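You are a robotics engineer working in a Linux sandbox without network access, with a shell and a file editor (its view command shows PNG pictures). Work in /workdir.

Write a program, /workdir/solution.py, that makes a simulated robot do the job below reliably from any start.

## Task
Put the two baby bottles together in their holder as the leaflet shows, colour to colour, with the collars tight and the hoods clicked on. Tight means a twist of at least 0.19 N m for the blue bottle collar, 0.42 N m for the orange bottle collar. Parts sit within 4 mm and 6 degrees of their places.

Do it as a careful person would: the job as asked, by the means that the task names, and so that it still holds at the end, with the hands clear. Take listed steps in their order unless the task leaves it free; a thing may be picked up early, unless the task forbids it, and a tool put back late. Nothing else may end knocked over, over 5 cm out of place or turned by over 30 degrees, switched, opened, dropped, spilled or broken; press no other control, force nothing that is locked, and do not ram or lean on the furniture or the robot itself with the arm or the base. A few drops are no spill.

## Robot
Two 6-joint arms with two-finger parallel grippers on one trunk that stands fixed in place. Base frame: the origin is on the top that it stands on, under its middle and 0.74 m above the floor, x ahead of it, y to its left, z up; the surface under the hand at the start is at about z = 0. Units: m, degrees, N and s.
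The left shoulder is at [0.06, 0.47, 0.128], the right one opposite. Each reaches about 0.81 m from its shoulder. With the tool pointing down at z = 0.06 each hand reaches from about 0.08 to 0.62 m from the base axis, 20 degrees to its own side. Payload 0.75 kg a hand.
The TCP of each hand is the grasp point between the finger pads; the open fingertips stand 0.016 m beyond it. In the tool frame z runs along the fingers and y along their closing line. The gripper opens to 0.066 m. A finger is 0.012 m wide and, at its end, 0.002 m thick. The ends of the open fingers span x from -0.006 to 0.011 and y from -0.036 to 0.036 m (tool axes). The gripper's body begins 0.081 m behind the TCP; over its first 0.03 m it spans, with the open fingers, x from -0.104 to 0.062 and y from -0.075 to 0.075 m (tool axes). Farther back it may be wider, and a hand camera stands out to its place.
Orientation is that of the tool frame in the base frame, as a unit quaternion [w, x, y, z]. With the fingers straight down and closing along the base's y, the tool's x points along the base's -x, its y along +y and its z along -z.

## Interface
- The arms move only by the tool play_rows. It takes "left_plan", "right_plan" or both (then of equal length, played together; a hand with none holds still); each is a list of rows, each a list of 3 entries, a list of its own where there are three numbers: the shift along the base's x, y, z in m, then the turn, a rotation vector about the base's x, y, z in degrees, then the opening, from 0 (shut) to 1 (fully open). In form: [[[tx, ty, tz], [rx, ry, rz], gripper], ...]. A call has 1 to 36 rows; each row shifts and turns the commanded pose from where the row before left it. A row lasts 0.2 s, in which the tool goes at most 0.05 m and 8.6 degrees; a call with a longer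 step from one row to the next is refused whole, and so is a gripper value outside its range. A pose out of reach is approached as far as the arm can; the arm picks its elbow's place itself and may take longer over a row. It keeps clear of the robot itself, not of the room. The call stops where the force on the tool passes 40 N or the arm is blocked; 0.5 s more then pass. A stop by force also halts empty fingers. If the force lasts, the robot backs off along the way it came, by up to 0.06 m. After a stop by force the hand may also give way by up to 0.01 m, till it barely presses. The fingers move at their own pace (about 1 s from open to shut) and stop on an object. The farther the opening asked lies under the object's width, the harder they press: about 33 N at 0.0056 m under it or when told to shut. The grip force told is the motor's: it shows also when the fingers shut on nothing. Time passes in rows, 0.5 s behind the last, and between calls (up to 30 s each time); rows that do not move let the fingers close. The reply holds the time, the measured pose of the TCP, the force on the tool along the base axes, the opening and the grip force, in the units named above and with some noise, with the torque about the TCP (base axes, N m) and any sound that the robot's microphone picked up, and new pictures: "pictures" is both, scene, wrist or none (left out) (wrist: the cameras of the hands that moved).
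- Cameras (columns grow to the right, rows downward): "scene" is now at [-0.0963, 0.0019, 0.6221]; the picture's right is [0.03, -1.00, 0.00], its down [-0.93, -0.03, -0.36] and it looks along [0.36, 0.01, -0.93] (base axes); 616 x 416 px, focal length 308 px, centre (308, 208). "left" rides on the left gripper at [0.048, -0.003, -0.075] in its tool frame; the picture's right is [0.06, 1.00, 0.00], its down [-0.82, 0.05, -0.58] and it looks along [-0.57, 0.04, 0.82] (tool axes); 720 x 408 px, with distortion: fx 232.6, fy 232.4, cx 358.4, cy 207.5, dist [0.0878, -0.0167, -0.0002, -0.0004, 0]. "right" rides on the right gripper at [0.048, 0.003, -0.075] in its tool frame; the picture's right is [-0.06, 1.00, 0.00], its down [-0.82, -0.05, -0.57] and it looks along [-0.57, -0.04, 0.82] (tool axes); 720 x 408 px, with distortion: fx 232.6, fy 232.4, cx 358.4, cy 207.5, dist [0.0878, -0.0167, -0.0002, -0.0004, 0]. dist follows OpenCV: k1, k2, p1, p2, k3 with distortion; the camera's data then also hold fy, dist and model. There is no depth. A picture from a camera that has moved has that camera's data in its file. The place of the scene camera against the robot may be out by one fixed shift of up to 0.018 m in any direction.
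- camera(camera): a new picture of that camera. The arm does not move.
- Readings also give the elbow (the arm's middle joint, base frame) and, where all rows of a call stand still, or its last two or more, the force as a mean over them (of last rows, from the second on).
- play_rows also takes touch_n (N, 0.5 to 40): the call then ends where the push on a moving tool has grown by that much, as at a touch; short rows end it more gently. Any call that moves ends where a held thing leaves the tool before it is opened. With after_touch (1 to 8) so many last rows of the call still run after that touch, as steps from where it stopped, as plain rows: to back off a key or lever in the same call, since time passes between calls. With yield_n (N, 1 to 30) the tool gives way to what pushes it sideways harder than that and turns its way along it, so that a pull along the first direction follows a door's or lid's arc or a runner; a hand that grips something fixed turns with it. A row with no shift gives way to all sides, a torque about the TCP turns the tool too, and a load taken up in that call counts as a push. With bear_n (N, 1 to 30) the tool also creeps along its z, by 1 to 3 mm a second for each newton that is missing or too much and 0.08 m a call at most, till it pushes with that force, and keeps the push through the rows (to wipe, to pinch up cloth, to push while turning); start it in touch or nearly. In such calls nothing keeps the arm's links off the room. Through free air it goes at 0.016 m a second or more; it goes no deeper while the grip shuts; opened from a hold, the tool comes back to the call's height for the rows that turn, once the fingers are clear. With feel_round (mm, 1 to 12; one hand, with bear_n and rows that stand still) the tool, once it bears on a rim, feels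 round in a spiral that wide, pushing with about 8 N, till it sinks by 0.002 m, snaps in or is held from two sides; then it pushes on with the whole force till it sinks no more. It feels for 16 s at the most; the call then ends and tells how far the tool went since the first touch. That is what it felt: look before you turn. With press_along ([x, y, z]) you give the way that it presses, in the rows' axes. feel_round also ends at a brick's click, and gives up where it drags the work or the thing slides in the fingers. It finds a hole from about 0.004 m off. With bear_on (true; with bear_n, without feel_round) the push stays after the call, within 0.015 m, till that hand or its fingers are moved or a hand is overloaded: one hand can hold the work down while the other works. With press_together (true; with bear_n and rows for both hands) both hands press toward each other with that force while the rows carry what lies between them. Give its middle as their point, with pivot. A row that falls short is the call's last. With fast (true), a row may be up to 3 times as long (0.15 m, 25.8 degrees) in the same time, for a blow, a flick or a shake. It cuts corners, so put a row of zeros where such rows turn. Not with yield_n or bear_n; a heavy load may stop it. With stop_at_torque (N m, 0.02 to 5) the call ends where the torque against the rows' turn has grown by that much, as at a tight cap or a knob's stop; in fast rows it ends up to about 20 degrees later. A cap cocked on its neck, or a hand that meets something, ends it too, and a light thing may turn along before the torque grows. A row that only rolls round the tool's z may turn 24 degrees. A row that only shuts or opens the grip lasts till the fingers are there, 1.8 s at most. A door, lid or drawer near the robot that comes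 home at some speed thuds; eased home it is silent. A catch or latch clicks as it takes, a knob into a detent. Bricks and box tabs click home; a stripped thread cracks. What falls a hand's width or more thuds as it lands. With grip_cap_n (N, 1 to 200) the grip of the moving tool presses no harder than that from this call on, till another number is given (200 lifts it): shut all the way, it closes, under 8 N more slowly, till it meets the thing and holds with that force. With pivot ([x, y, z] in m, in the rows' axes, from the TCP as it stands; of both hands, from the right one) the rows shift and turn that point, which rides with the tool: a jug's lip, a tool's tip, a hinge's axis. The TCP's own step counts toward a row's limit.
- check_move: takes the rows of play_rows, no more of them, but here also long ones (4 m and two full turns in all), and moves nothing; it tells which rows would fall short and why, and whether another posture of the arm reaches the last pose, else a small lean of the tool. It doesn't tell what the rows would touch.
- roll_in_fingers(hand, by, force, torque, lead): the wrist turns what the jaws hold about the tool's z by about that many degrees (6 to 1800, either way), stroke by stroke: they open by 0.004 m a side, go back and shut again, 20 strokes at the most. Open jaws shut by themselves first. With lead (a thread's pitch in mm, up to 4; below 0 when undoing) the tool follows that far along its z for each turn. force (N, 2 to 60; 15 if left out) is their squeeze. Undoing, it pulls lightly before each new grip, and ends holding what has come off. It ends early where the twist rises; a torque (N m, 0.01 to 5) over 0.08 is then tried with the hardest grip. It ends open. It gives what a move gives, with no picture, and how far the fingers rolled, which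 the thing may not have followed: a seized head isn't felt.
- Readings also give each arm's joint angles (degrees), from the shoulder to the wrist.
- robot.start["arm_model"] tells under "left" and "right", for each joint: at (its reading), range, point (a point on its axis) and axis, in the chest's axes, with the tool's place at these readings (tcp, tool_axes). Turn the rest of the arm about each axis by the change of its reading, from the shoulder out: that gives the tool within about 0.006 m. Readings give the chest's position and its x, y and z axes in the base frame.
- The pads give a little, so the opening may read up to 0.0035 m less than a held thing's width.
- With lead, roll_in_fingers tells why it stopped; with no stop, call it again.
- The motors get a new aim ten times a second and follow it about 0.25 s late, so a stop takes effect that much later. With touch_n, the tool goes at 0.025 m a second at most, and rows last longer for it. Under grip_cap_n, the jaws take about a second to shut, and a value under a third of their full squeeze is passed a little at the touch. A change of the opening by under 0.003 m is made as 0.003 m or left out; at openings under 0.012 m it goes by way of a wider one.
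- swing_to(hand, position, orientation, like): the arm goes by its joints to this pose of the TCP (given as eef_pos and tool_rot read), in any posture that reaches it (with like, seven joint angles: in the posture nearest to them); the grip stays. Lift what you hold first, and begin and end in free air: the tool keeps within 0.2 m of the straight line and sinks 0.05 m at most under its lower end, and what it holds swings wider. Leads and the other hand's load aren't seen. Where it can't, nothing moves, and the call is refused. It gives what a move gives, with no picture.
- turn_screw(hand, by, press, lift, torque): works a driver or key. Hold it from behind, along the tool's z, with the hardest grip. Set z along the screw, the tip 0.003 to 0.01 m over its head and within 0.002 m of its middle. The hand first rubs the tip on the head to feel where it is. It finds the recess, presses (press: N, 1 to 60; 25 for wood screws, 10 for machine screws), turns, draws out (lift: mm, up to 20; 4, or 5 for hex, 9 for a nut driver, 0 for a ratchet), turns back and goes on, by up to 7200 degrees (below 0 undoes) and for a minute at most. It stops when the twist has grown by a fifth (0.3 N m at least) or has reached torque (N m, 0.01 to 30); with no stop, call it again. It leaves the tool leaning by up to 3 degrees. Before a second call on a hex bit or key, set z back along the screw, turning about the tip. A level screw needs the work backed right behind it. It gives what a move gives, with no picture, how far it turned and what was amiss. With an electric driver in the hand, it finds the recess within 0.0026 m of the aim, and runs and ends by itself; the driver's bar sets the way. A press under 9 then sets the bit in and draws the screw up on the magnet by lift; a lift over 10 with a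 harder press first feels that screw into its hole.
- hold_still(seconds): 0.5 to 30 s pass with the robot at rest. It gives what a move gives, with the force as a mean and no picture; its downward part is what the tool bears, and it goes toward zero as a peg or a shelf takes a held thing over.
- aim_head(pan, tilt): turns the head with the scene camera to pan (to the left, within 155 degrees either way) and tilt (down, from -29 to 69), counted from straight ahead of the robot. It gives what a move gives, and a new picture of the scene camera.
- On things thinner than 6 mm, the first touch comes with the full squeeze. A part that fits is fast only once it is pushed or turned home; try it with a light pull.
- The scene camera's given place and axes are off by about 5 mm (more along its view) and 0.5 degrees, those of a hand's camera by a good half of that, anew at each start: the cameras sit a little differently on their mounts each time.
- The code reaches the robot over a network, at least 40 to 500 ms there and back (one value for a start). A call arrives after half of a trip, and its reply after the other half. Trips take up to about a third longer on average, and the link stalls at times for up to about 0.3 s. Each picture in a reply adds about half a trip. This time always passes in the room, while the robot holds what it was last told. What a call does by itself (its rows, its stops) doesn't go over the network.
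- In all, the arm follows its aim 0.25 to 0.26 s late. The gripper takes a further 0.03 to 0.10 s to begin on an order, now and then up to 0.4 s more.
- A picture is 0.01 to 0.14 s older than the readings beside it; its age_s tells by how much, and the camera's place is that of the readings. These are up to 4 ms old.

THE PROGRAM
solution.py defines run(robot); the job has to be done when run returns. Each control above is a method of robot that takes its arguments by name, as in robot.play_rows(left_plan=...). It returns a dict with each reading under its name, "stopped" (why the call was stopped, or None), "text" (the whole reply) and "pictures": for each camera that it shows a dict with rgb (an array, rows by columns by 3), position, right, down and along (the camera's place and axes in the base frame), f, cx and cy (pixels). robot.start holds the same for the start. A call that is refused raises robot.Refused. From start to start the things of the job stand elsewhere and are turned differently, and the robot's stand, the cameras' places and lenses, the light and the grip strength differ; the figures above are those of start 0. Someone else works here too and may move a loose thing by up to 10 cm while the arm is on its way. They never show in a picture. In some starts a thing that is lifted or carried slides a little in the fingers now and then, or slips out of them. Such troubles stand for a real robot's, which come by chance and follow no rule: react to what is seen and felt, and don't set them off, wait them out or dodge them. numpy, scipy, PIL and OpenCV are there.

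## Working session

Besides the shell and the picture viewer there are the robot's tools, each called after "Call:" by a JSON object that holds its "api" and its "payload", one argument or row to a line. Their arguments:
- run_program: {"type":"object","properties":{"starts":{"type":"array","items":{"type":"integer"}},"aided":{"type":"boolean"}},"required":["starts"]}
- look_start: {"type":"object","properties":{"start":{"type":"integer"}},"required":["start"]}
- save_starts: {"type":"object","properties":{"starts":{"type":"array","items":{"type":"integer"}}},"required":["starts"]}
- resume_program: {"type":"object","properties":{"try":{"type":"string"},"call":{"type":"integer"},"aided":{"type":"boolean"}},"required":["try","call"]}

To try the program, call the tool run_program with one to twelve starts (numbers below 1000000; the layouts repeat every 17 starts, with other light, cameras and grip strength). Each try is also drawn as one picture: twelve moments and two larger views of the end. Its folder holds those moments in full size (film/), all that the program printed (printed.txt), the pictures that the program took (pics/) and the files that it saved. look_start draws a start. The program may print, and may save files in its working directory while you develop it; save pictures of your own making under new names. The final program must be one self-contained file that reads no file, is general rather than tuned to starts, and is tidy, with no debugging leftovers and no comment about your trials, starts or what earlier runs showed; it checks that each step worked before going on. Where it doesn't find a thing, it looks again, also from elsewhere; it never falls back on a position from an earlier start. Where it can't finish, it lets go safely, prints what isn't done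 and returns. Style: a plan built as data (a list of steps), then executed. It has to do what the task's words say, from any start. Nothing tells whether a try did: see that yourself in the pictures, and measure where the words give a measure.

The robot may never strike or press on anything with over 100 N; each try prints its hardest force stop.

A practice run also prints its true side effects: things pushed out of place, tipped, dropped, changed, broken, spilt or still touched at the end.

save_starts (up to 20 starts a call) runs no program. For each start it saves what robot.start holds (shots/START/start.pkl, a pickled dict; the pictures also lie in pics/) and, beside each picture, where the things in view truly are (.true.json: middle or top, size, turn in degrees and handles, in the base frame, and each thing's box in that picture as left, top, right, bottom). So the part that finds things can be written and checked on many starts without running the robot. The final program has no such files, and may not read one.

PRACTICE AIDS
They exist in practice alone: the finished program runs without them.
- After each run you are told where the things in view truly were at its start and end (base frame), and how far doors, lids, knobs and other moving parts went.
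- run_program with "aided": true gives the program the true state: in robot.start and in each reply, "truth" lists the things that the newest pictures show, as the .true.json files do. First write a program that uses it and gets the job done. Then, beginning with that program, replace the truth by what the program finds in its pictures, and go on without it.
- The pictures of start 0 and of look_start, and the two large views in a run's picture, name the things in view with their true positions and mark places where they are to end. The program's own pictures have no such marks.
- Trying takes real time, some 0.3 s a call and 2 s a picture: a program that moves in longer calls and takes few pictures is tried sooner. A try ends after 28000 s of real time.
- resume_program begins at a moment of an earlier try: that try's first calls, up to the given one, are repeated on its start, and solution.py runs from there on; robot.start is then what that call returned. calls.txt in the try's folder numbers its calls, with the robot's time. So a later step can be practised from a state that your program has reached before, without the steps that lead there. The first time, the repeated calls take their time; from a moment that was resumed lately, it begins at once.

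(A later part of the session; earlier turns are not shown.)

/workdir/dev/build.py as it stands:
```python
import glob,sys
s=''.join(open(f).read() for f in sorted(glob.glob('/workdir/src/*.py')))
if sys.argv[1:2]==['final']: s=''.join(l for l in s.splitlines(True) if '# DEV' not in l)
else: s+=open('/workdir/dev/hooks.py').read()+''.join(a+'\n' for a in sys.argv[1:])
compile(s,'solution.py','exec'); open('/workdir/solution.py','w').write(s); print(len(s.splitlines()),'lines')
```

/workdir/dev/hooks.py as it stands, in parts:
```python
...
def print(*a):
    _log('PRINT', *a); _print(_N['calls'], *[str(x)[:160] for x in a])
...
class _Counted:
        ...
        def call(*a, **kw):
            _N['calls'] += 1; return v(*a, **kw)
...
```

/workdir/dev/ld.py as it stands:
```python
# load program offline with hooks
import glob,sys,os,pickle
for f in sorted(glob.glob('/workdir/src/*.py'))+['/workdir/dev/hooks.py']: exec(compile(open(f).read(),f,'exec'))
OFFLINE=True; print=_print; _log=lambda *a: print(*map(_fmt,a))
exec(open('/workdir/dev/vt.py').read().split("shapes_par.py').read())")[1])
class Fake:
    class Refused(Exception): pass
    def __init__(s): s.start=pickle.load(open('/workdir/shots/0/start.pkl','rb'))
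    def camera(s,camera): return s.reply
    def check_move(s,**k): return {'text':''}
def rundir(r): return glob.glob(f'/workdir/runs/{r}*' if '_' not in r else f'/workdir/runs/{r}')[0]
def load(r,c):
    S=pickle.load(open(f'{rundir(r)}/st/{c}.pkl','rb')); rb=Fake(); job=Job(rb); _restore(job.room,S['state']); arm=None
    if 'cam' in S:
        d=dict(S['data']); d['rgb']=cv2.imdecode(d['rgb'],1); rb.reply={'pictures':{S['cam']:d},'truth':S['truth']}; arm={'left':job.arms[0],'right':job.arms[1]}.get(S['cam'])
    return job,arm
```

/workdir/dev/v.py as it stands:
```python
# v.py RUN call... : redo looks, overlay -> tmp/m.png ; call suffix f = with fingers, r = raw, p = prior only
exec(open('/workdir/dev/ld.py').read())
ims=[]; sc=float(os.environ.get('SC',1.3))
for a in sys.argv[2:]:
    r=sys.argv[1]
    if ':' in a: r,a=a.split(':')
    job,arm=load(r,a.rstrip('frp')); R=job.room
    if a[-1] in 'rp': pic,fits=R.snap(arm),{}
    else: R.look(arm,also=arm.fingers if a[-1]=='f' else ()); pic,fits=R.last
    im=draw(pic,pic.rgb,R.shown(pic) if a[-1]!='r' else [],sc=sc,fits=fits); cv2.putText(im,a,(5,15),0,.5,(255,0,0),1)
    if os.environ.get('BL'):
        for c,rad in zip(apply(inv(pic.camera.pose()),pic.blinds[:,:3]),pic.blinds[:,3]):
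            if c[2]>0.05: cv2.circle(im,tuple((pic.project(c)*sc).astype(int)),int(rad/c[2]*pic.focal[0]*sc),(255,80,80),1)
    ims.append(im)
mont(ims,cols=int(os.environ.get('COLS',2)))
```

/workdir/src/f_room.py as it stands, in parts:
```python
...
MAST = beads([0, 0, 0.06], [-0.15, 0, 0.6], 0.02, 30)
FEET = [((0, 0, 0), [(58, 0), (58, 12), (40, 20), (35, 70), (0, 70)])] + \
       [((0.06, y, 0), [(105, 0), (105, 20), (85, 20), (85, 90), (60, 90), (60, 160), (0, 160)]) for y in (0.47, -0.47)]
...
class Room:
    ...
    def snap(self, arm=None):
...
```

Call:
{"api": "run_program", "payload": {
  "starts": [0],
  "aided": true
}}

```text
start 0: the program ran to its end; ended at 200 s after 81 calls; force stops 0; side effects: none; picture: runs/021_start0/film.png
truly, at the start (base frame, m): bottle holder middle [0.133, -0.049, 0.015], turned -91.0 degrees; blue baby bottle middle [0.117, 0.133, 0.058], turned 179.0 degrees; bottle teat middle [0.097, 0.241, 0.021], turned 99.0 degrees; orange baby bottle middle [0.24, -0.238, 0.058], turned 61.0 degrees; bottle teat middle [0.014, -0.147, 0.021], turned 0.0 degrees; orange handle ring middle [0.157, -0.336, 0.025], turned -180.0 degrees; blue bottle collar middle [0.245, -0.15, 0.009], turned -111.0 degrees; blue bottle hood middle [0.247, 0.182, 0.022], turned 15.0 degrees; orange bottle collar middle [0.151, 0.319, 0.009], turned -113.0 degrees; orange bottle hood middle [-0.003, -0.253, 0.022], turned 128.0 degrees; leaflet middle [0.405, -0.119, 0.133], turned -88.0 degrees; mug middle [0.48, 0.47, 0.048], turned -50.0 degrees
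truly, at the end (base frame, m): bottle holder middle [0.133, -0.049, 0.015], turned -91.0 degrees; blue baby bottle middle [0.134, 0.011, 0.064], turned 178.0 degrees; bottle teat middle [0.097, 0.241, 0.021], turned 99.0 degrees; orange baby bottle middle [0.203, -0.168, 0.027], turned 26.0 degrees; bottle teat middle [0.014, -0.147, 0.021], turned 0.0 degrees; orange handle ring middle [0.157, -0.336, 0.025], turned -180.0 degrees; blue bottle collar middle [0.267, -0.139, 0.009], turned -120.0 degrees; blue bottle hood middle [0.247, 0.182, 0.022], turned 15.0 degrees; orange bottle collar middle [0.151, 0.319, 0.009], turned -113.0 degrees; orange bottle hood middle [-0.003, -0.253, 0.022], turned 128.0 degrees; leaflet middle [0.405, -0.119, 0.133], turned -88.0 degrees; mug middle [0.48, 0.47, 0.048], turned -50.0 degrees
75 fit orange bottle: stopped in row 6 (right hand): the held thing left the tool; the commanded pose is now the measured one
81 Not done: fit the orange bottle, fit the handle ring, fit the blue teat, fit the orange teat, fit the blue collar, screw the blue collar, tighten the blue collar, fit the
81 pics 20 real 194 cpu 12
```

```bash
cd /workdir; cut -c1-330 runs/021_start0/log.txt
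```

```text
0 STEP survey table pics 0 t 0 cpu 0.3927
1 go left [0.3, 0.43, 0.268] ways [0.0] ends 0.111 0.1672
4 go right [0.3, -0.43, 0.268] ways [0.0] ends 0.05003 0.1672
8 look scene n=11 bteat 0.94 [21.6, -10.0, -0.5] t0.0/0; hold 0.90 [22.8, -9.4, 0.0] t0.0/0; bbott 1.00 [20.1, -8.2, -0.5] t0.0/0; ohood 0.97 [21.9, -10.0, -0.0] t0.0/0; oteat 1.00 [19.9, -8.1, -0.5] t0.0/0; hring 1.00 [24.4, -12.3, 0.0] t0.0/0; bcoll 1.00 [24.9, -10.5, -0.5] t0.0/0; bhood 1.00 [22.0, -7.1, -0.0] t0.0/0; ocoll 1
9 look left n=4 fing 1.00; fing 1.00; bhood 0.95 [20.4, -7.0, -0.0] t0.0/0 
10 look right n=4 fing 1.00; fing 1.00; hring 0.00 [22.8, -11.8, 0.0] t0.0/0; obott 0.91 [22.8, -10.8, -0.5] t0.0/0 
10 go left [0.2, 0.35, 0.228] ways [0.0] ends 0.1655 0.2247
12 look left n=5 bcoll 0.69 [21.2, -10.3, -0.5] t0.0/0 
12 go right [0.2, -0.35, 0.228] ways [0.0] ends 0.1617 0.2247
14 look right n=7  
14 go left [0.08, 0.27, 0.228] ways [0.0] ends 0.2257 0.1858
16 look left n=10 bcoll 0.58 
16 go right [0.08, -0.27, 0.228] ways [0.0] ends 0.2245 0.1858
18 look right n=8  
18 go left [0.22, 0.2, 0.228] ways [0.0] ends 0.1884 0.2212
21 look left n=8  
21 go left [0.3, 0.43, 0.268] ways [0.0] ends 0.2201 0.1672
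23 go right [0.22, -0.2, 0.228] ways [0.0] ends 0.1874 0.2212
26 look right n=7 ocoll 0.60 
26 go right [0.3, -0.43, 0.268] ways [0.0] ends 0.2212 0.1672
29 STEP fit blue bottle pics 11 t 74.3 cpu 8.028
30 look scene n=11 mug 0.59 
30 offer blue bottle 0.001495 left pitch 0 spot None
31 go left [0.117, 0.129, 0.152] ways [0.0] ends 0.1676 0.02487
34 look left n=6 bcoll 0.60 
35   settle 1 calls [0.117, 0.129, 0.143] miss [-0.2, -1.2, 1.1]
37 look left n=5 bbott 0.96 [-1.4, -0.8, -0.5] t0.0/0 
38   settle 1 calls [0.116, 0.129, 0.092] miss [0.2, 0.5, 0.5]
39 closed blue bottle 0.0526
41 go left [0.134, 0.007, 0.138] ways [3.7, 3.7, 0.0] ends 0.0526 0.01454
43 look left n=5 bbott 0.94 [-0.7, -1.9, -0.4] t0.4/0; bcoll 0.62 
44   settle 1 calls [0.134, 0.007, 0.13] miss [0.3, 0.0, -0.4]
45   settle 1 calls [0.134, 0.007, 0.127] miss [0.2, 0.3, -0.7]
46 look left n=5 bbott 0.94 [-1.2, -1.6, 0.1] t0.1/0; bcoll 0.66 
53   settle 7 calls [0.134, 0.007, 0.125] miss [0.8, -0.3, -0.9]
54 lower 17.5 left 18.82 off [-0.266, 0.098]
55 lower 11 left 11.35 off [-0.309, -0.102]
56 lower 4.5 left 5.14 off [-0.088, -0.253]
57 lower -2 left 0.2505 off [-0.039, -0.463]
61 look left n=5  
61 confirm blue bottle [0.094, -0.009, -0.12] 0.3278
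61 STEP fit orange bottle pics 17 t 154.9 cpu 10.81
61 go left [0.3, 0.43, 0.268] ways [0.516, 0.516, 0.0] ends 0.01619 0.1672
64 look scene n=11 bbott 0.69; mug 0.57 
64 offer orange bottle 0.002262 right pitch 0 spot None
65 go right [0.241, -0.237, 0.152] ways [0.0] ends 0.168 0.02476
67 look right n=3  
68   settle 1 calls [0.241, -0.238, 0.143] miss [-0.1, 1.2, 1.5]
70 look right n=3 obott 0.90 [-1.4, -1.8, -0.5] t0.0/0; bcoll 0.50 [-1.3, -1.4, -0.5] t0.1/0 
71   settle 1 calls [0.241, -0.238, 0.092] miss [0.4, 0.2, 0.4]
72 closed orange bottle 0.0526
74 go right [0.132, -0.108, 0.137] ways [6.6, 6.6, 0.0] ends 0.04539 0.01454
75    !! ['stopped in row 6 (right hand): the held thing left the tool; the commanded pose is now the measured one']
75 PRINT fit orange bottle: stopped in row 6 (right hand): the held thing left the tool; the commanded pose is now the measured one
81 PRINT Not done: fit the orange bottle, fit the handle ring, fit the blue teat, fit the orange teat, fit the blue collar, screw the blue collar, tighten the blue collar, fit the orange collar, screw the orange collar, align the handle ring, tighten the orange collar, fit the blue hood, click the blue hood, fit the orange hood,
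81 PRINT pics 20 real 194 cpu 12
```

View /workdir/runs/021_start0/film.png

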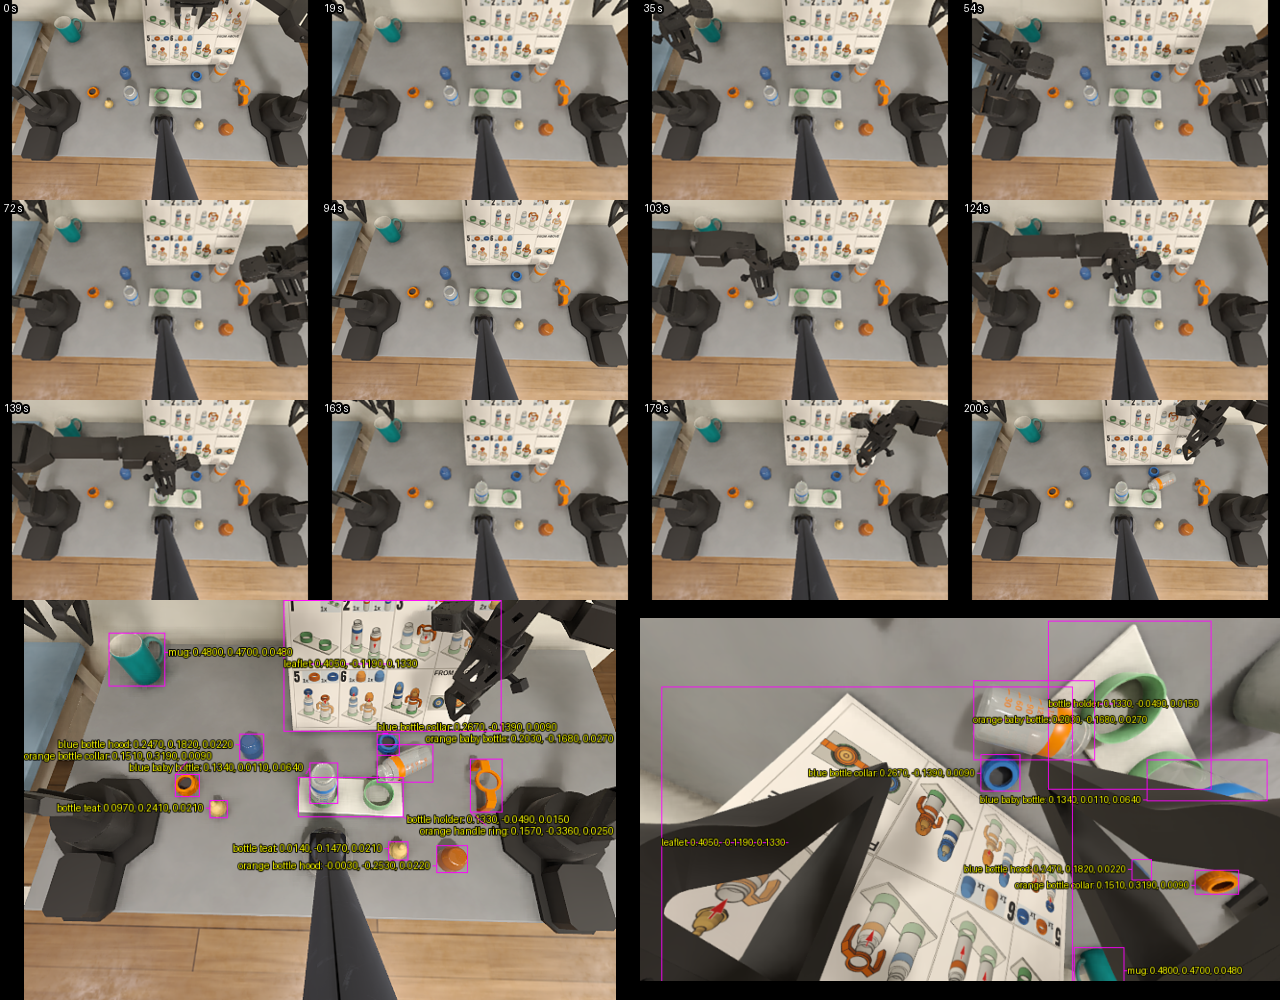

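```bash
cd /workdir; export OMP_NUM_THREADS=1 OPENBLAS_NUM_THREADS=1
BL=1 python3 dev/v.py 021 10f 18 70 46 | cut -c1-200
```

```text
look right n=4 fing 1.00; fing 1.00; hring 0.00 [22.8, -11.8, 0.0] t0.0/0; obott 0.91 [22.8, -10.8, -0.5] t0.0/0 
look right n=8  
look right n=3 obott 0.90 [-1.4, -1.8, -0.5] t0.0/0; bcoll 0.50 [-1.3, -1.4, -0.5] t0.1/0 
look left n=5 bbott 0.94 [-1.2, -1.6, 0.1] t0.1/0; bcoll 0.66 
```

View /workdir/tmp/m.png

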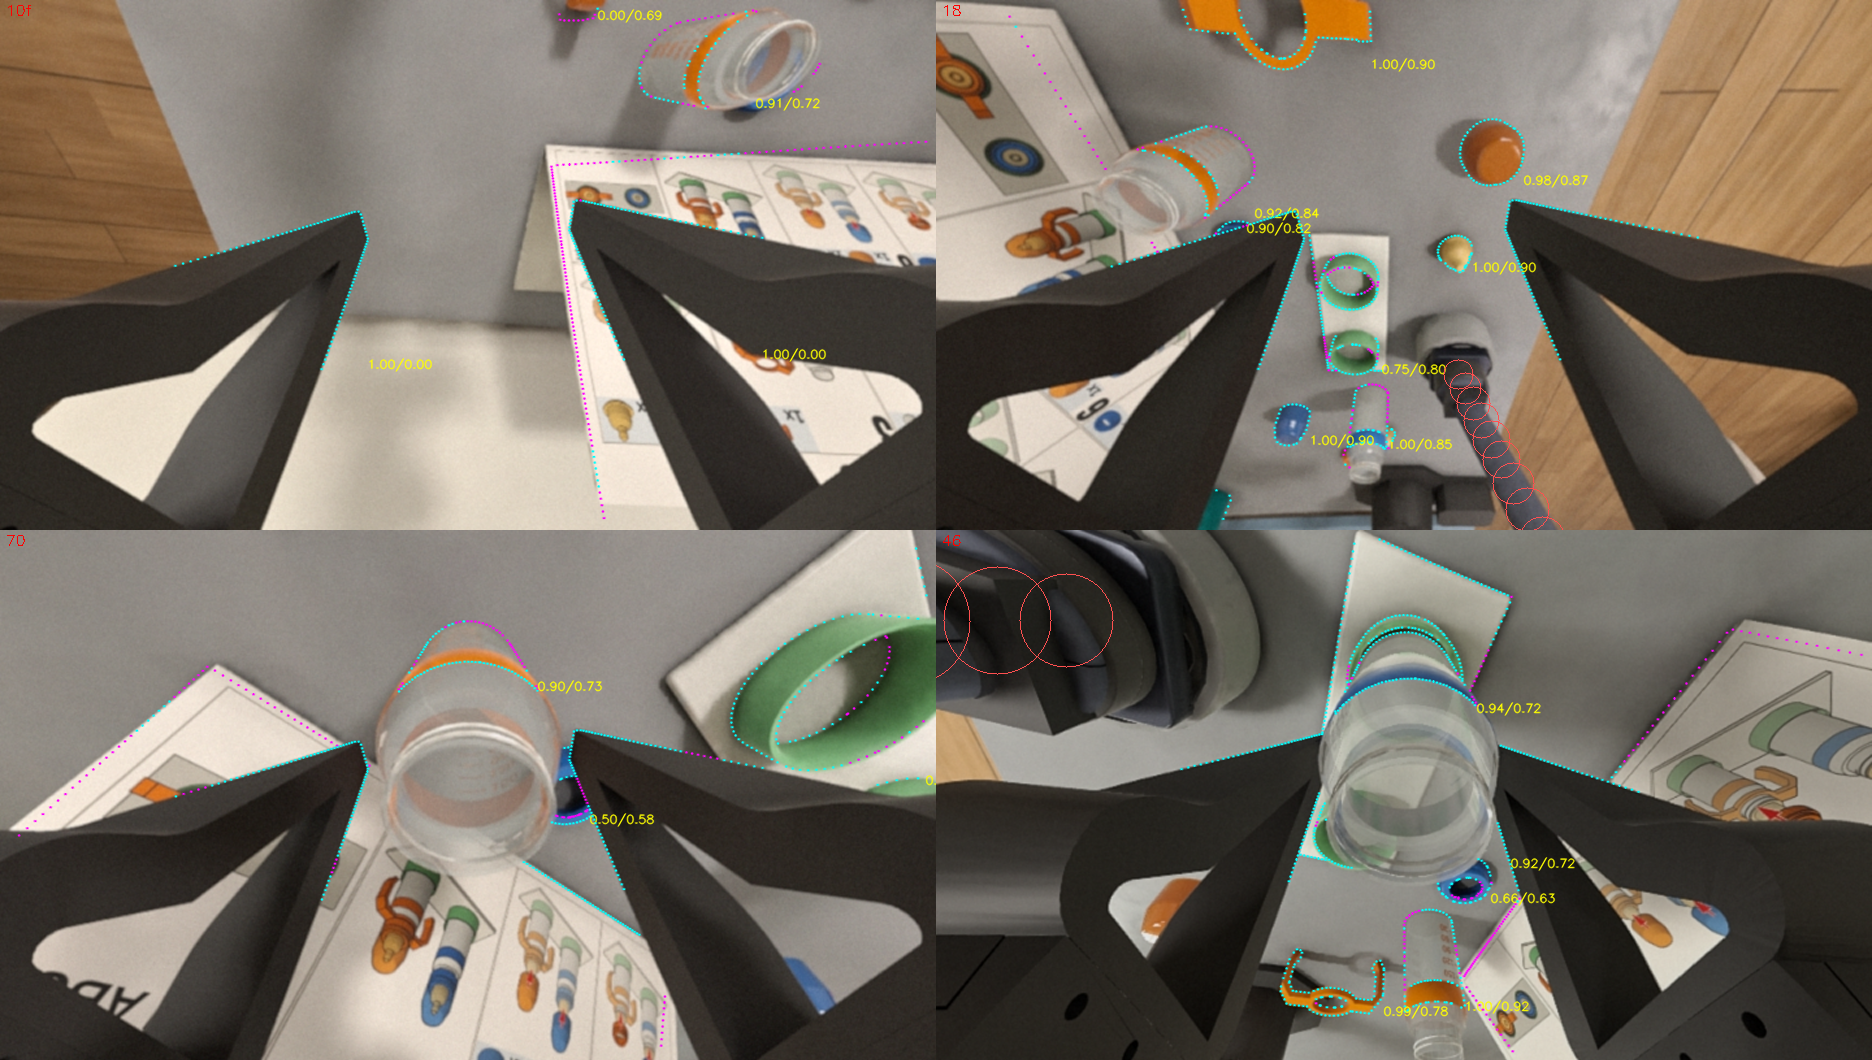

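```bash
cd /workdir; sed -i 's/\[(58, 0), (58, 12), (40, 20), (35, 70), (0, 70)\]/[(50, 0), (50, 40), (42, 75), (0, 75)]/' src/f_room.py; python3 dev/build.py "TRIES=2"
```

```text
1623 lines
```

Call:
{"api": "run_program", "payload": {
  "starts": [1,2,3],
  "aided": true
}}

```text
start 1: the program ran to its end; ended at 380 s after 117 calls; force stops 0; side effects: none; picture: runs/022_start1/film.png
truly, at the start (base frame, m): bottle holder middle [0.188, -0.098, 0.015], turned -89.0 degrees; blue baby bottle middle [0.07, 0.126, 0.058], turned 123.0 degrees; bottle teat middle [0.064, 0.237, 0.021], turned -154.0 degrees; orange baby bottle middle [0.309, -0.204, 0.058], turned -161.0 degrees; bottle teat middle [0.075, -0.242, 0.021], turned -31.0 degrees; orange handle ring middle [0.246, -0.494, 0.025], turned 132.0 degrees; blue bottle collar middle [0.119, -0.329, 0.009], turned -84.0 degrees; blue bottle hood middle [0.208, 0.282, 0.022], turned 79.0 degrees; orange bottle collar middle [0.296, 0.14, 0.009], turned -34.0 degrees; orange bottle hood middle [0.333, -0.29, 0.022], turned -177.0 degrees; mug middle [0.53, 0.42, 0.048], turned -50.0 degrees; leaflet middle [0.487, -0.166, 0.133], turned -92.0 degrees
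truly, at the end (base frame, m): bottle holder middle [0.188, -0.1, 0.015], turned -89.0 degrees; blue baby bottle middle [0.186, -0.041, 0.064], turned 139.0 degrees; bottle teat middle [0.064, 0.237, 0.021], turned -154.0 degrees; orange baby bottle middle [0.309, -0.204, 0.058], turned -161.0 degrees; bottle teat middle [0.075, -0.242, 0.021], turned -31.0 degrees; orange handle ring middle [0.246, -0.494, 0.025], turned 132.0 degrees; blue bottle collar middle [0.119, -0.329, 0.009], turned -84.0 degrees; blue bottle hood middle [0.208, 0.282, 0.022], turned 79.0 degrees; orange bottle collar middle [0.296, 0.14, 0.009], turned -34.0 degrees; orange bottle hood middle [0.333, -0.29, 0.022], turned -177.0 degrees; mug middle [0.53, 0.42, 0.048], turned -50.0 degrees; leaflet middle [0.487, -0.166, 0.133], turned -92.0 degrees
66 fit orange bottle: the orange bottle is not where it was
114 fit orange bottle: the orange bottle is nowhere to be seen
117 Not done: fit the orange bottle, fit the handle ring, fit the blue teat, fit the orange teat, fit the blue collar, screw the blue collar, tighten the blue collar, fit the
117 pics 34 real 355 cpu 17

start 2: the program ran to its end; ended at 631 s after 205 calls; force stops 0; side effects: bb handles is still touched; picture: runs/022_start2/film.png
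truly, at the start (base frame, m): bottle holder middle [0.158, 0.047, 0.015], turned 99.0 degrees; blue baby bottle middle [0.024, 0.12, 0.058], turned 76.0 degrees; bottle teat middle [0.276, 0.097, 0.021], turned -133.0 degrees; orange baby bottle middle [0.041, -0.168, 0.058], turned 0.0 degrees; bottle teat middle [0.238, -0.211, 0.021], turned -121.0 degrees; orange handle ring middle [0.43, -0.283, 0.025], turned 179.0 degrees; blue bottle collar middle [-0.007, -0.322, 0.009], turned -41.0 degrees; blue bottle hood middle [0.212, 0.222, 0.022], turned -106.0 degrees; orange bottle collar middle [0.272, 0.332, 0.009], turned 72.0 degrees; orange bottle hood middle [0.123, -0.337, 0.022], turned -132.0 degrees; leaflet middle [0.461, 0.058, 0.133], turned -93.0 degrees
truly, at the end (base frame, m): bottle holder middle [0.158, 0.047, 0.015], turned 99.0 degrees; blue baby bottle middle [0.149, 0.108, 0.064], turned 88.0 degrees; bottle teat middle [0.276, 0.097, 0.021], turned -133.0 degrees; orange baby bottle middle [0.168, -0.01, 0.064], turned -12.0 degrees; bottle teat middle [0.238, -0.211, 0.021], turned -121.0 degrees; orange handle ring middle [0.297, -0.427, 0.238], turned -170.0 degrees; blue bottle collar middle [-0.007, -0.322, 0.009], turned -41.0 degrees; blue bottle hood middle [0.212, 0.222, 0.022], turned -106.0 degrees; orange bottle collar middle [0.272, 0.332, 0.009], turned 72.0 degrees; orange bottle hood middle [0.123, -0.337, 0.022], turned -132.0 degrees; leaflet middle [0.461, 0.058, 0.133], turned -93.0 degrees
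108 fit handle ring: the orange bottle is not where it was
154 fit orange bottle: the orange bottle is nowhere to be seen
202 fit handle ring: the handle ring cannot be put down in this grip
205 Not done: fit the handle ring, fit the blue teat, fit the orange teat, fit the blue collar, screw the blue collar, tighten the blue collar, fit the orange collar, screw t
205 pics 54 real 706 cpu 28

start 3: the program ran to its end; ended at 610 s after 203 calls; force stops 0; side effects: bb handles is still touched; picture: runs/022_start3/film.png
truly, at the start (base frame, m): bottle holder middle [0.175, -0.029, 0.015], turned 102.0 degrees; blue baby bottle middle [0.077, 0.231, 0.058], turned -172.0 degrees; bottle teat middle [0.323, 0.273, 0.021], turned -180.0 degrees; orange baby bottle middle [0.315, -0.087, 0.058], turned 165.0 degrees; bottle teat middle [0.208, 0.135, 0.021], turned -7.0 degrees; orange handle ring middle [0.218, -0.243, 0.025], turned 173.0 degrees; blue bottle collar middle [0.22, -0.464, 0.009], turned -30.0 degrees; blue bottle hood middle [0.24, 0.274, 0.022], turned 40.0 degrees; orange bottle collar middle [0.311, 0.102, 0.009], turned 94.0 degrees; orange bottle hood middle [0.063, -0.21, 0.022], turned 36.0 degrees; leaflet middle [0.491, -0.05, 0.133], turned -97.0 degrees
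truly, at the end (base frame, m): bottle holder middle [0.175, -0.029, 0.015], turned 102.0 degrees; blue baby bottle middle [0.162, 0.031, 0.064], turned -161.0 degrees; bottle teat middle [0.323, 0.273, 0.021], turned -180.0 degrees; orange baby bottle middle [0.187, -0.088, 0.064], turned 178.0 degrees; bottle teat middle [0.208, 0.135, 0.021], turned -7.0 degrees; orange handle ring middle [0.295, -0.43, 0.238], turned -170.0 degrees; blue bottle collar middle [0.22, -0.464, 0.009], turned -30.0 degrees; blue bottle hood middle [0.24, 0.274, 0.022], turned 40.0 degrees; orange bottle collar middle [0.311, 0.102, 0.009], turned 94.0 degrees; orange bottle hood middle [0.063, -0.21, 0.022], turned 36.0 degrees; mug middle [0.53, 0.52, 0.048], turned -50.0 degrees
109 fit handle ring: the orange bottle is not where it was
156 fit orange bottle: the orange bottle is nowhere to be seen
201 fit orange bottle: the orange bottle is nowhere to be seen
203 Not done: fit the orange bottle, fit the handle ring, fit the blue teat, fit the orange teat, fit the blue collar, screw the blue collar, tighten the blue collar, fit the
203 pics 55 real 696 cpu 26
```

```bash
cd /workdir; export OMP_NUM_THREADS=1 OPENBLAS_NUM_THREADS=1; cat > dev/l.sh <<'EOF'
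#!/bin/bash
# l.sh RUN from to : log lines
awk -v a=${2:-0} -v b=${3:-99999} '$1>=a && $1<=b' /workdir/runs/$1/log.txt | cut -c1-${W:-210}
EOF
chmod +x dev/l.sh; dev/l.sh 022_start1 28 66; echo; dev/l.sh 022_start2 88 108; echo;  dev/l.sh 022_start3 95 109
```

```text
30 look left n=7 ocoll 0.63; bcoll 0.66 
31   settle 1 calls [0.068, 0.123, 0.144] miss [0.2, 0.3, 1.2]
33 look left n=7 bbott 0.98 [-2.2, -1.4, -0.5] t0.0/0 
34   settle 1 calls [0.068, 0.123, 0.093] miss [0.2, -0.7, 0.8]
35 closed blue bottle 0.0522
37 go left [0.187, -0.042, 0.139] ways [0.0] ends 0.05599 0.01454
39 look left n=6 bbott 0.95 [-1.4, 2.1, -0.5] t0.2/4 
40   settle 1 calls [0.187, -0.041, 0.132] miss [0.1, -0.0, -1.3]
42   settle 2 calls [0.187, -0.041, 0.129] miss [-0.1, 0.7, 0.4]
43 look left n=6 bbott 0.94 [-1.1, 1.8, -0.2] t0.2/3 
48   settle 5 calls [0.187, -0.041, 0.127] miss [0.2, -0.3, 0.8]
49 lower 17.5 left 22.01 off [0.5, -1.0]
51 look left n=6 bbott 0.95 [-1.9, 1.9, -0.5] t0.1/3; hold 0.88 [-0.6, -0.4, 0.0] t0.1/0 
51   settle 0 calls [0.187, -0.04, 0.127] miss [0.1, 0.2, 0.5]
52 lower 17.5 left 20.2 off [0.58, -0.648]
53 lower 11 left 10.73 off [-0.274, -0.648]
54 lower 4.5 left 4.818 off [-0.029, -0.363]
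55 lower -2 left -0.2844 off [1.0, -1.0]
59 look left n=6 bbott 0.97 [-0.8, 1.0, -0.4] t0.8/0; bcoll 0.63 
59 confirm blue bottle [-0.516, 0.522, 0.131] 0.81
59 STEP fit orange bottle pics 18 t 153.2 cpu 9.692
59 go left [0.3, 0.43, 0.268] ways [0.244, 0.244, 0.0] ends 0.01778 0.1672
62 look scene n=11 bbott 0.55; mug 0.68 
62 offer orange bottle 0.001116 right pitch 0 spot None
63 go right [0.312, -0.203, 0.152] ways [0.0] ends 0.1675 0.02476
65 look right n=5 obott 0.00; ohood 0.53 
66 look right n=5 obott 0.00; ohood 0.54 
66 PRINT fit orange bottle: the orange bottle is not where it was

90 look right n=7 ocoll 0.62 
90 confirm orange bottle [0.158, -0.103, -0.392] 0.2368
90 STEP fit handle ring pics 23 t 171 cpu 13.25
90 go right [0.3, -0.43, 0.268] ways [0.662, 0.662, 0.0] ends 0.01557 0.1672
93 look scene n=11  
93 offer handle ring 0.03785 right pitch 0 spot None
94 go right [0.435, -0.285, 0.115] ways [0.0] ends 0.1673 0.03072
96 look right n=1 hring 1.00 [1.9, -1.7, 0.0] t0.0/0 yaw-0.1 
97   settle 1 calls [0.435, -0.285, 0.106] miss [-0.0, 0.1, 0.4]
99 look right n=1 hring 0.99 [2.0, -1.7, 0.0] t0.0/0 yaw-0.1 
100   settle 1 calls [0.435, -0.285, 0.055] miss [-0.2, -0.1, 0.7]
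101 closed handle ring 0.0508
103 go right [0.169, -0.008, 0.192] ways [25.9, 24.5, 15.5, 0.0] ends 0.0317 0.02989
106 look right n=5 hring 0.99 [1.1, -0.1, 0.4] t0.8/1 yaw-0.3; obott 0.00 
107 look right n=5 hring 0.98 [1.2, -0.1, 0.4] t0.9/1 yaw-0.3; ocoll 0.52 
108 look right n=5 hring 0.98 [1.2, -1.1, -0.6] t0.9/1 yaw-0.3 
108 PRINT fit handle ring: the orange bottle is not where it was

97 look right n=4 hring 1.00 [0.9, -0.6, 0.0] t0.0/0 yaw-0.0 
98   settle 1 calls [0.222, -0.244, 0.106] miss [-0.4, -0.1, -0.6]
100 look right n=3 hring 0.97 [1.0, -0.6, 0.0] t0.0/0 yaw-0.0; hold 0.57; bcoll 0.65 
101   settle 1 calls [0.222, -0.244, 0.055] miss [-0.2, -0.5, -0.3]
102 closed handle ring 0.0508
104 go right [0.188, -0.085, 0.191] ways [23.4, 22.9, 13.3, 0.0] ends 0.05925 0.02989
107 look right n=5 hring 0.98 [1.4, -0.5, 0.5] t0.5/0 yaw-0.3; obott 0.00 
108 look right n=5 hring 0.98 [1.4, -0.5, 0.4] t0.6/0 yaw-0.3; obott 0.00 
109 look right n=5 hring 0.98 [1.4, -0.5, 0.4] t0.7/0 yaw-0.3; obott 0.00 
109 PRINT fit handle ring: the orange bottle is not where it was
```

```bash
cd /workdir; export OMP_NUM_THREADS=1 OPENBLAS_NUM_THREADS=1; python3 - <<'EOF'
p='dev/v.py'; s=open(p).read()
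s=s.replace("    ims.append(im)\n","    if os.environ.get('CROP'):\n        l,t,r_,b=[int(int(v)*sc) for v in os.environ['CROP'].split(',')]; im=np.ascontiguousarray(im[t:b,l:r_]); cv2.putText(im,a,(5,15),0,.5,(255,0,0),1)\n    ims.append(im)\n")
open(p,'w').write(s)
EOF
SC=2 CROP=230,0,490,300 COLS=3 python3 dev/v.py 022_start1 65p 43 022_start3:107p 33 59 022_start2:107p | cut -c1-200
```

```text
look left n=6 bbott 0.94 [-1.1, 1.8, -0.2] t0.2/3 
look left n=7 bbott 0.98 [-2.2, -1.4, -0.5] t0.0/0 
look left n=6 bbott 0.97 [-0.8, 1.0, -0.4] t0.8/0; bcoll 0.63 
```

View /workdir/tmp/m.png

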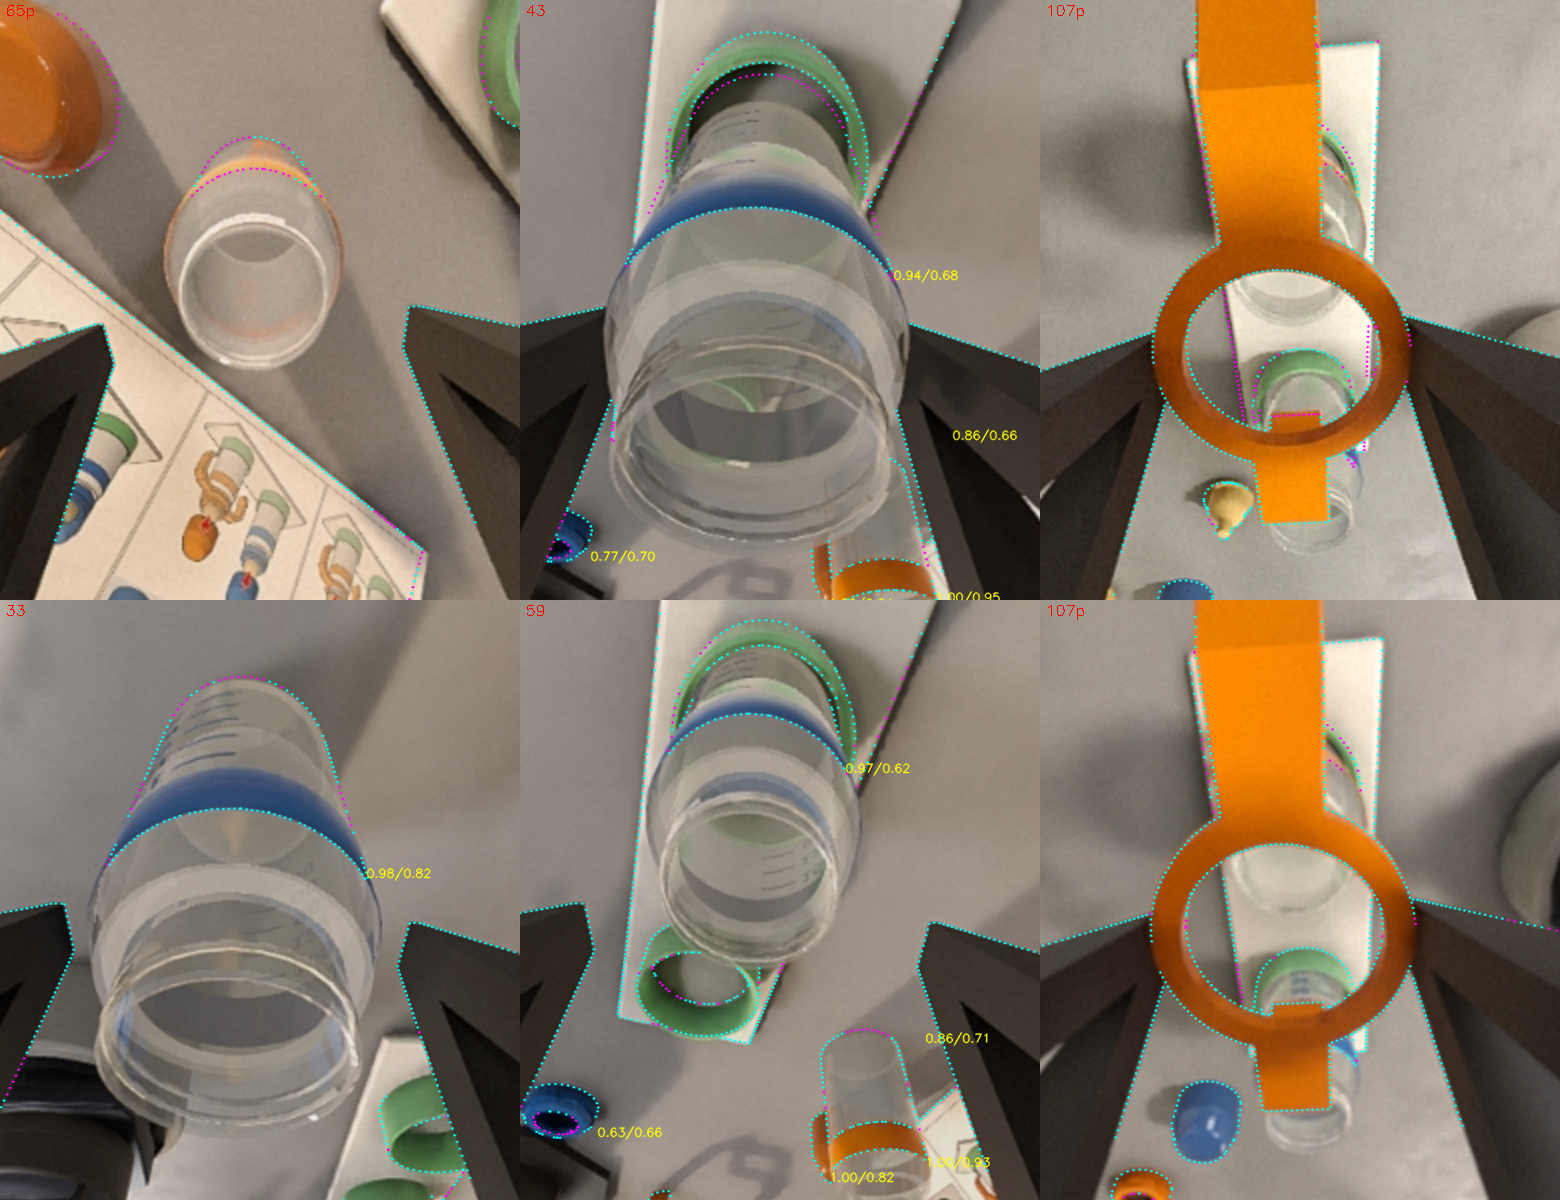

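```bash
cd /workdir; export OMP_NUM_THREADS=1 OPENBLAS_NUM_THREADS=1; cat > dev/tr.py <<'EOF'
# tr.py RUN name from to : truth of a thing per call
import pickle,sys,numpy as np
L=pickle.load(open(f'/workdir/runs/{sys.argv[1]}/log.pkl','rb')); a,b=map(int,sys.argv[3:5])
for n,h,aim,read,pose,r in L:
    if a<=n<=b: print(n,h[0],r['time_s'],np.round(pose[:3,3]*1000,1),r[h+'_opening'],r[h+'_force'],[(t['centre'],t['yaw'],t['tilt']) for t in r.get('truth',[]) if any(k in t['name'] for k in sys.argv[2].split(','))])
EOF
python3 dev/tr.py 022_start1 "blue baby" 33 56; cat > /tmp/a.py <<'EOF'
exec(open('/workdir/dev/ld.py').read())
job,arm=load('022_start1','65'); p=job.room.snap(arm)
rgb=cv2.cvtColor(p.channels/np.float32([1,2,2]),cv2.COLOR_YCrCb2RGB); hsv=cv2.cvtColor(cv2.GaussianBlur(rgb,(0,0),.7),cv2.COLOR_RGB2HSV)
for col in(345,358): print(hsv[62:96:2,col].T)
EOF
python3 /tmp/a.py
```

```text
34 l 104.5 [ 68.  122.3  93.8] 0.066 [0.0, 2.0, -0.6] [([0.07, 0.126, 0.058], 123.0, 0)]
35 l 106.1 [ 68.  121.9  93.8] 0.0522 [-0.2, 2.4, -0.2] [([0.07, 0.126, 0.058], 123.0, 0)]
36 l 108.9 [ 67.7 124.3 131.9] 0.0522 [-1.1, 1.8, -5.6] [([0.07, 0.128, 0.096], 122.0, 0)]
38 l 116.5 [186.9 -41.8 138.9] 0.0522 [-2.9, 8.9, -3.6] [([0.188, -0.042, 0.103], 139.0, 4)]
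40 l 119.0 [186.7 -40.8 130.7] 0.0522 [0.6, -3.5, -1.4] [([0.188, -0.04, 0.095], 139.0, 3)]
41 l 120.7 [186.6 -39.3 127.4] 0.0522 [-0.2, 3.1, -0.1] [([0.187, -0.039, 0.091], 139.0, 3)]
42 l 122.5 [186.8 -40.2 129.4] 0.0522 [-0.5, 1.7, -0.8] [([0.187, -0.04, 0.093], 139.0, 3)]
44 l 125.0 [186.6 -41.2 127.9] 0.0522 [-0.8, 6.4, -1.4] [([0.188, -0.041, 0.092], 139.0, 3)]
45 l 126.8 [186.5 -41.1 128. ] 0.0522 [-1.0, -0.7, -2.4] [([0.188, -0.041, 0.092], 139.0, 3)]
46 l 128.6 [186.5 -41.  128.1] 0.0522 [0.5, -2.9, -0.8] [([0.188, -0.041, 0.092], 139.0, 3)]
47 l 130.3 [186.9 -41.1 127.5] 0.0522 [2.7, -9.5, 2.2] [([0.188, -0.041, 0.091], 139.0, 4)]
48 l 132.2 [186.8 -40.7 127.6] 0.0522 [-0.4, 1.8, -2.4] [([0.188, -0.04, 0.091], 139.0, 3)]
49 l 134.6 [187.2 -41.6 122.3] 0.0522 [0.9, -6.7, 12.8] [([0.188, -0.041, 0.086], 139.0, 4)]
50 l 136.8 [186.4 -39.9 127.3] 0.0522 [-0.1, -1.7, -4.3] [([0.188, -0.04, 0.091], 139.0, 3)]
52 l 139.8 [187.2 -41.  120.7] 0.0522 [0.3, -1.5, 9.7] [([0.187, -0.04, 0.085], 139.0, 2)]
53 l 142.2 [186.3 -41.  111.2] 0.0522 [2.0, -2.9, 4.0] [([0.187, -0.04, 0.075], 139.0, 1)]
54 l 144.5 [186.5 -40.8 105.3] 0.0522 [0.6, -1.9, 6.1] [([0.187, -0.04, 0.069], 139.0, 2)]
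55 l 146.7 [187.5 -41.4 100.2] 0.0522 [1.4, -7.2, 9.4] [([0.188, -0.04, 0.064], 139.0, 1)]
56 l 148.3 [187.5 -41.4 100.3] 0.0522 [-0.4, 3.7, -3.1] [([0.188, -0.04, 0.064], 139.0, 1)]
[[269.89 285.37 271.81 292.19 330.5   14.69   3.23   6.85  26.92  32.46  36.82  38.11  32.67  11.43  19.02   4.16 269.68]
 [  0.02   0.01   0.02   0.02   0.01   0.02   0.01   0.01   0.04   0.17   0.33   0.35   0.18   0.02   0.01   0.01   0.01]
 [146.25 145.01 147.55 142.69 142.21 142.6  153.56 156.15 162.87 194.05 213.17 208.99 183.06 171.8  175.9  176.58 177.43]]
[[247.09 250.71 332.35  21.74  23.29  24.69  23.88  23.86  27.97  34.41  36.34  35.22  25.11 325.97 273.35 270.33 230.2 ]
 [  0.02   0.01   0.01   0.15   0.32   0.36   0.32   0.27   0.31   0.38   0.43   0.25   0.04   0.01   0.01   0.01   0.01]
 [146.48 145.77 143.43 150.3  173.24 186.55 179.83 180.97 199.96 215.18 212.17 187.59 171.48 169.83 173.93 175.77 171.76]]
```

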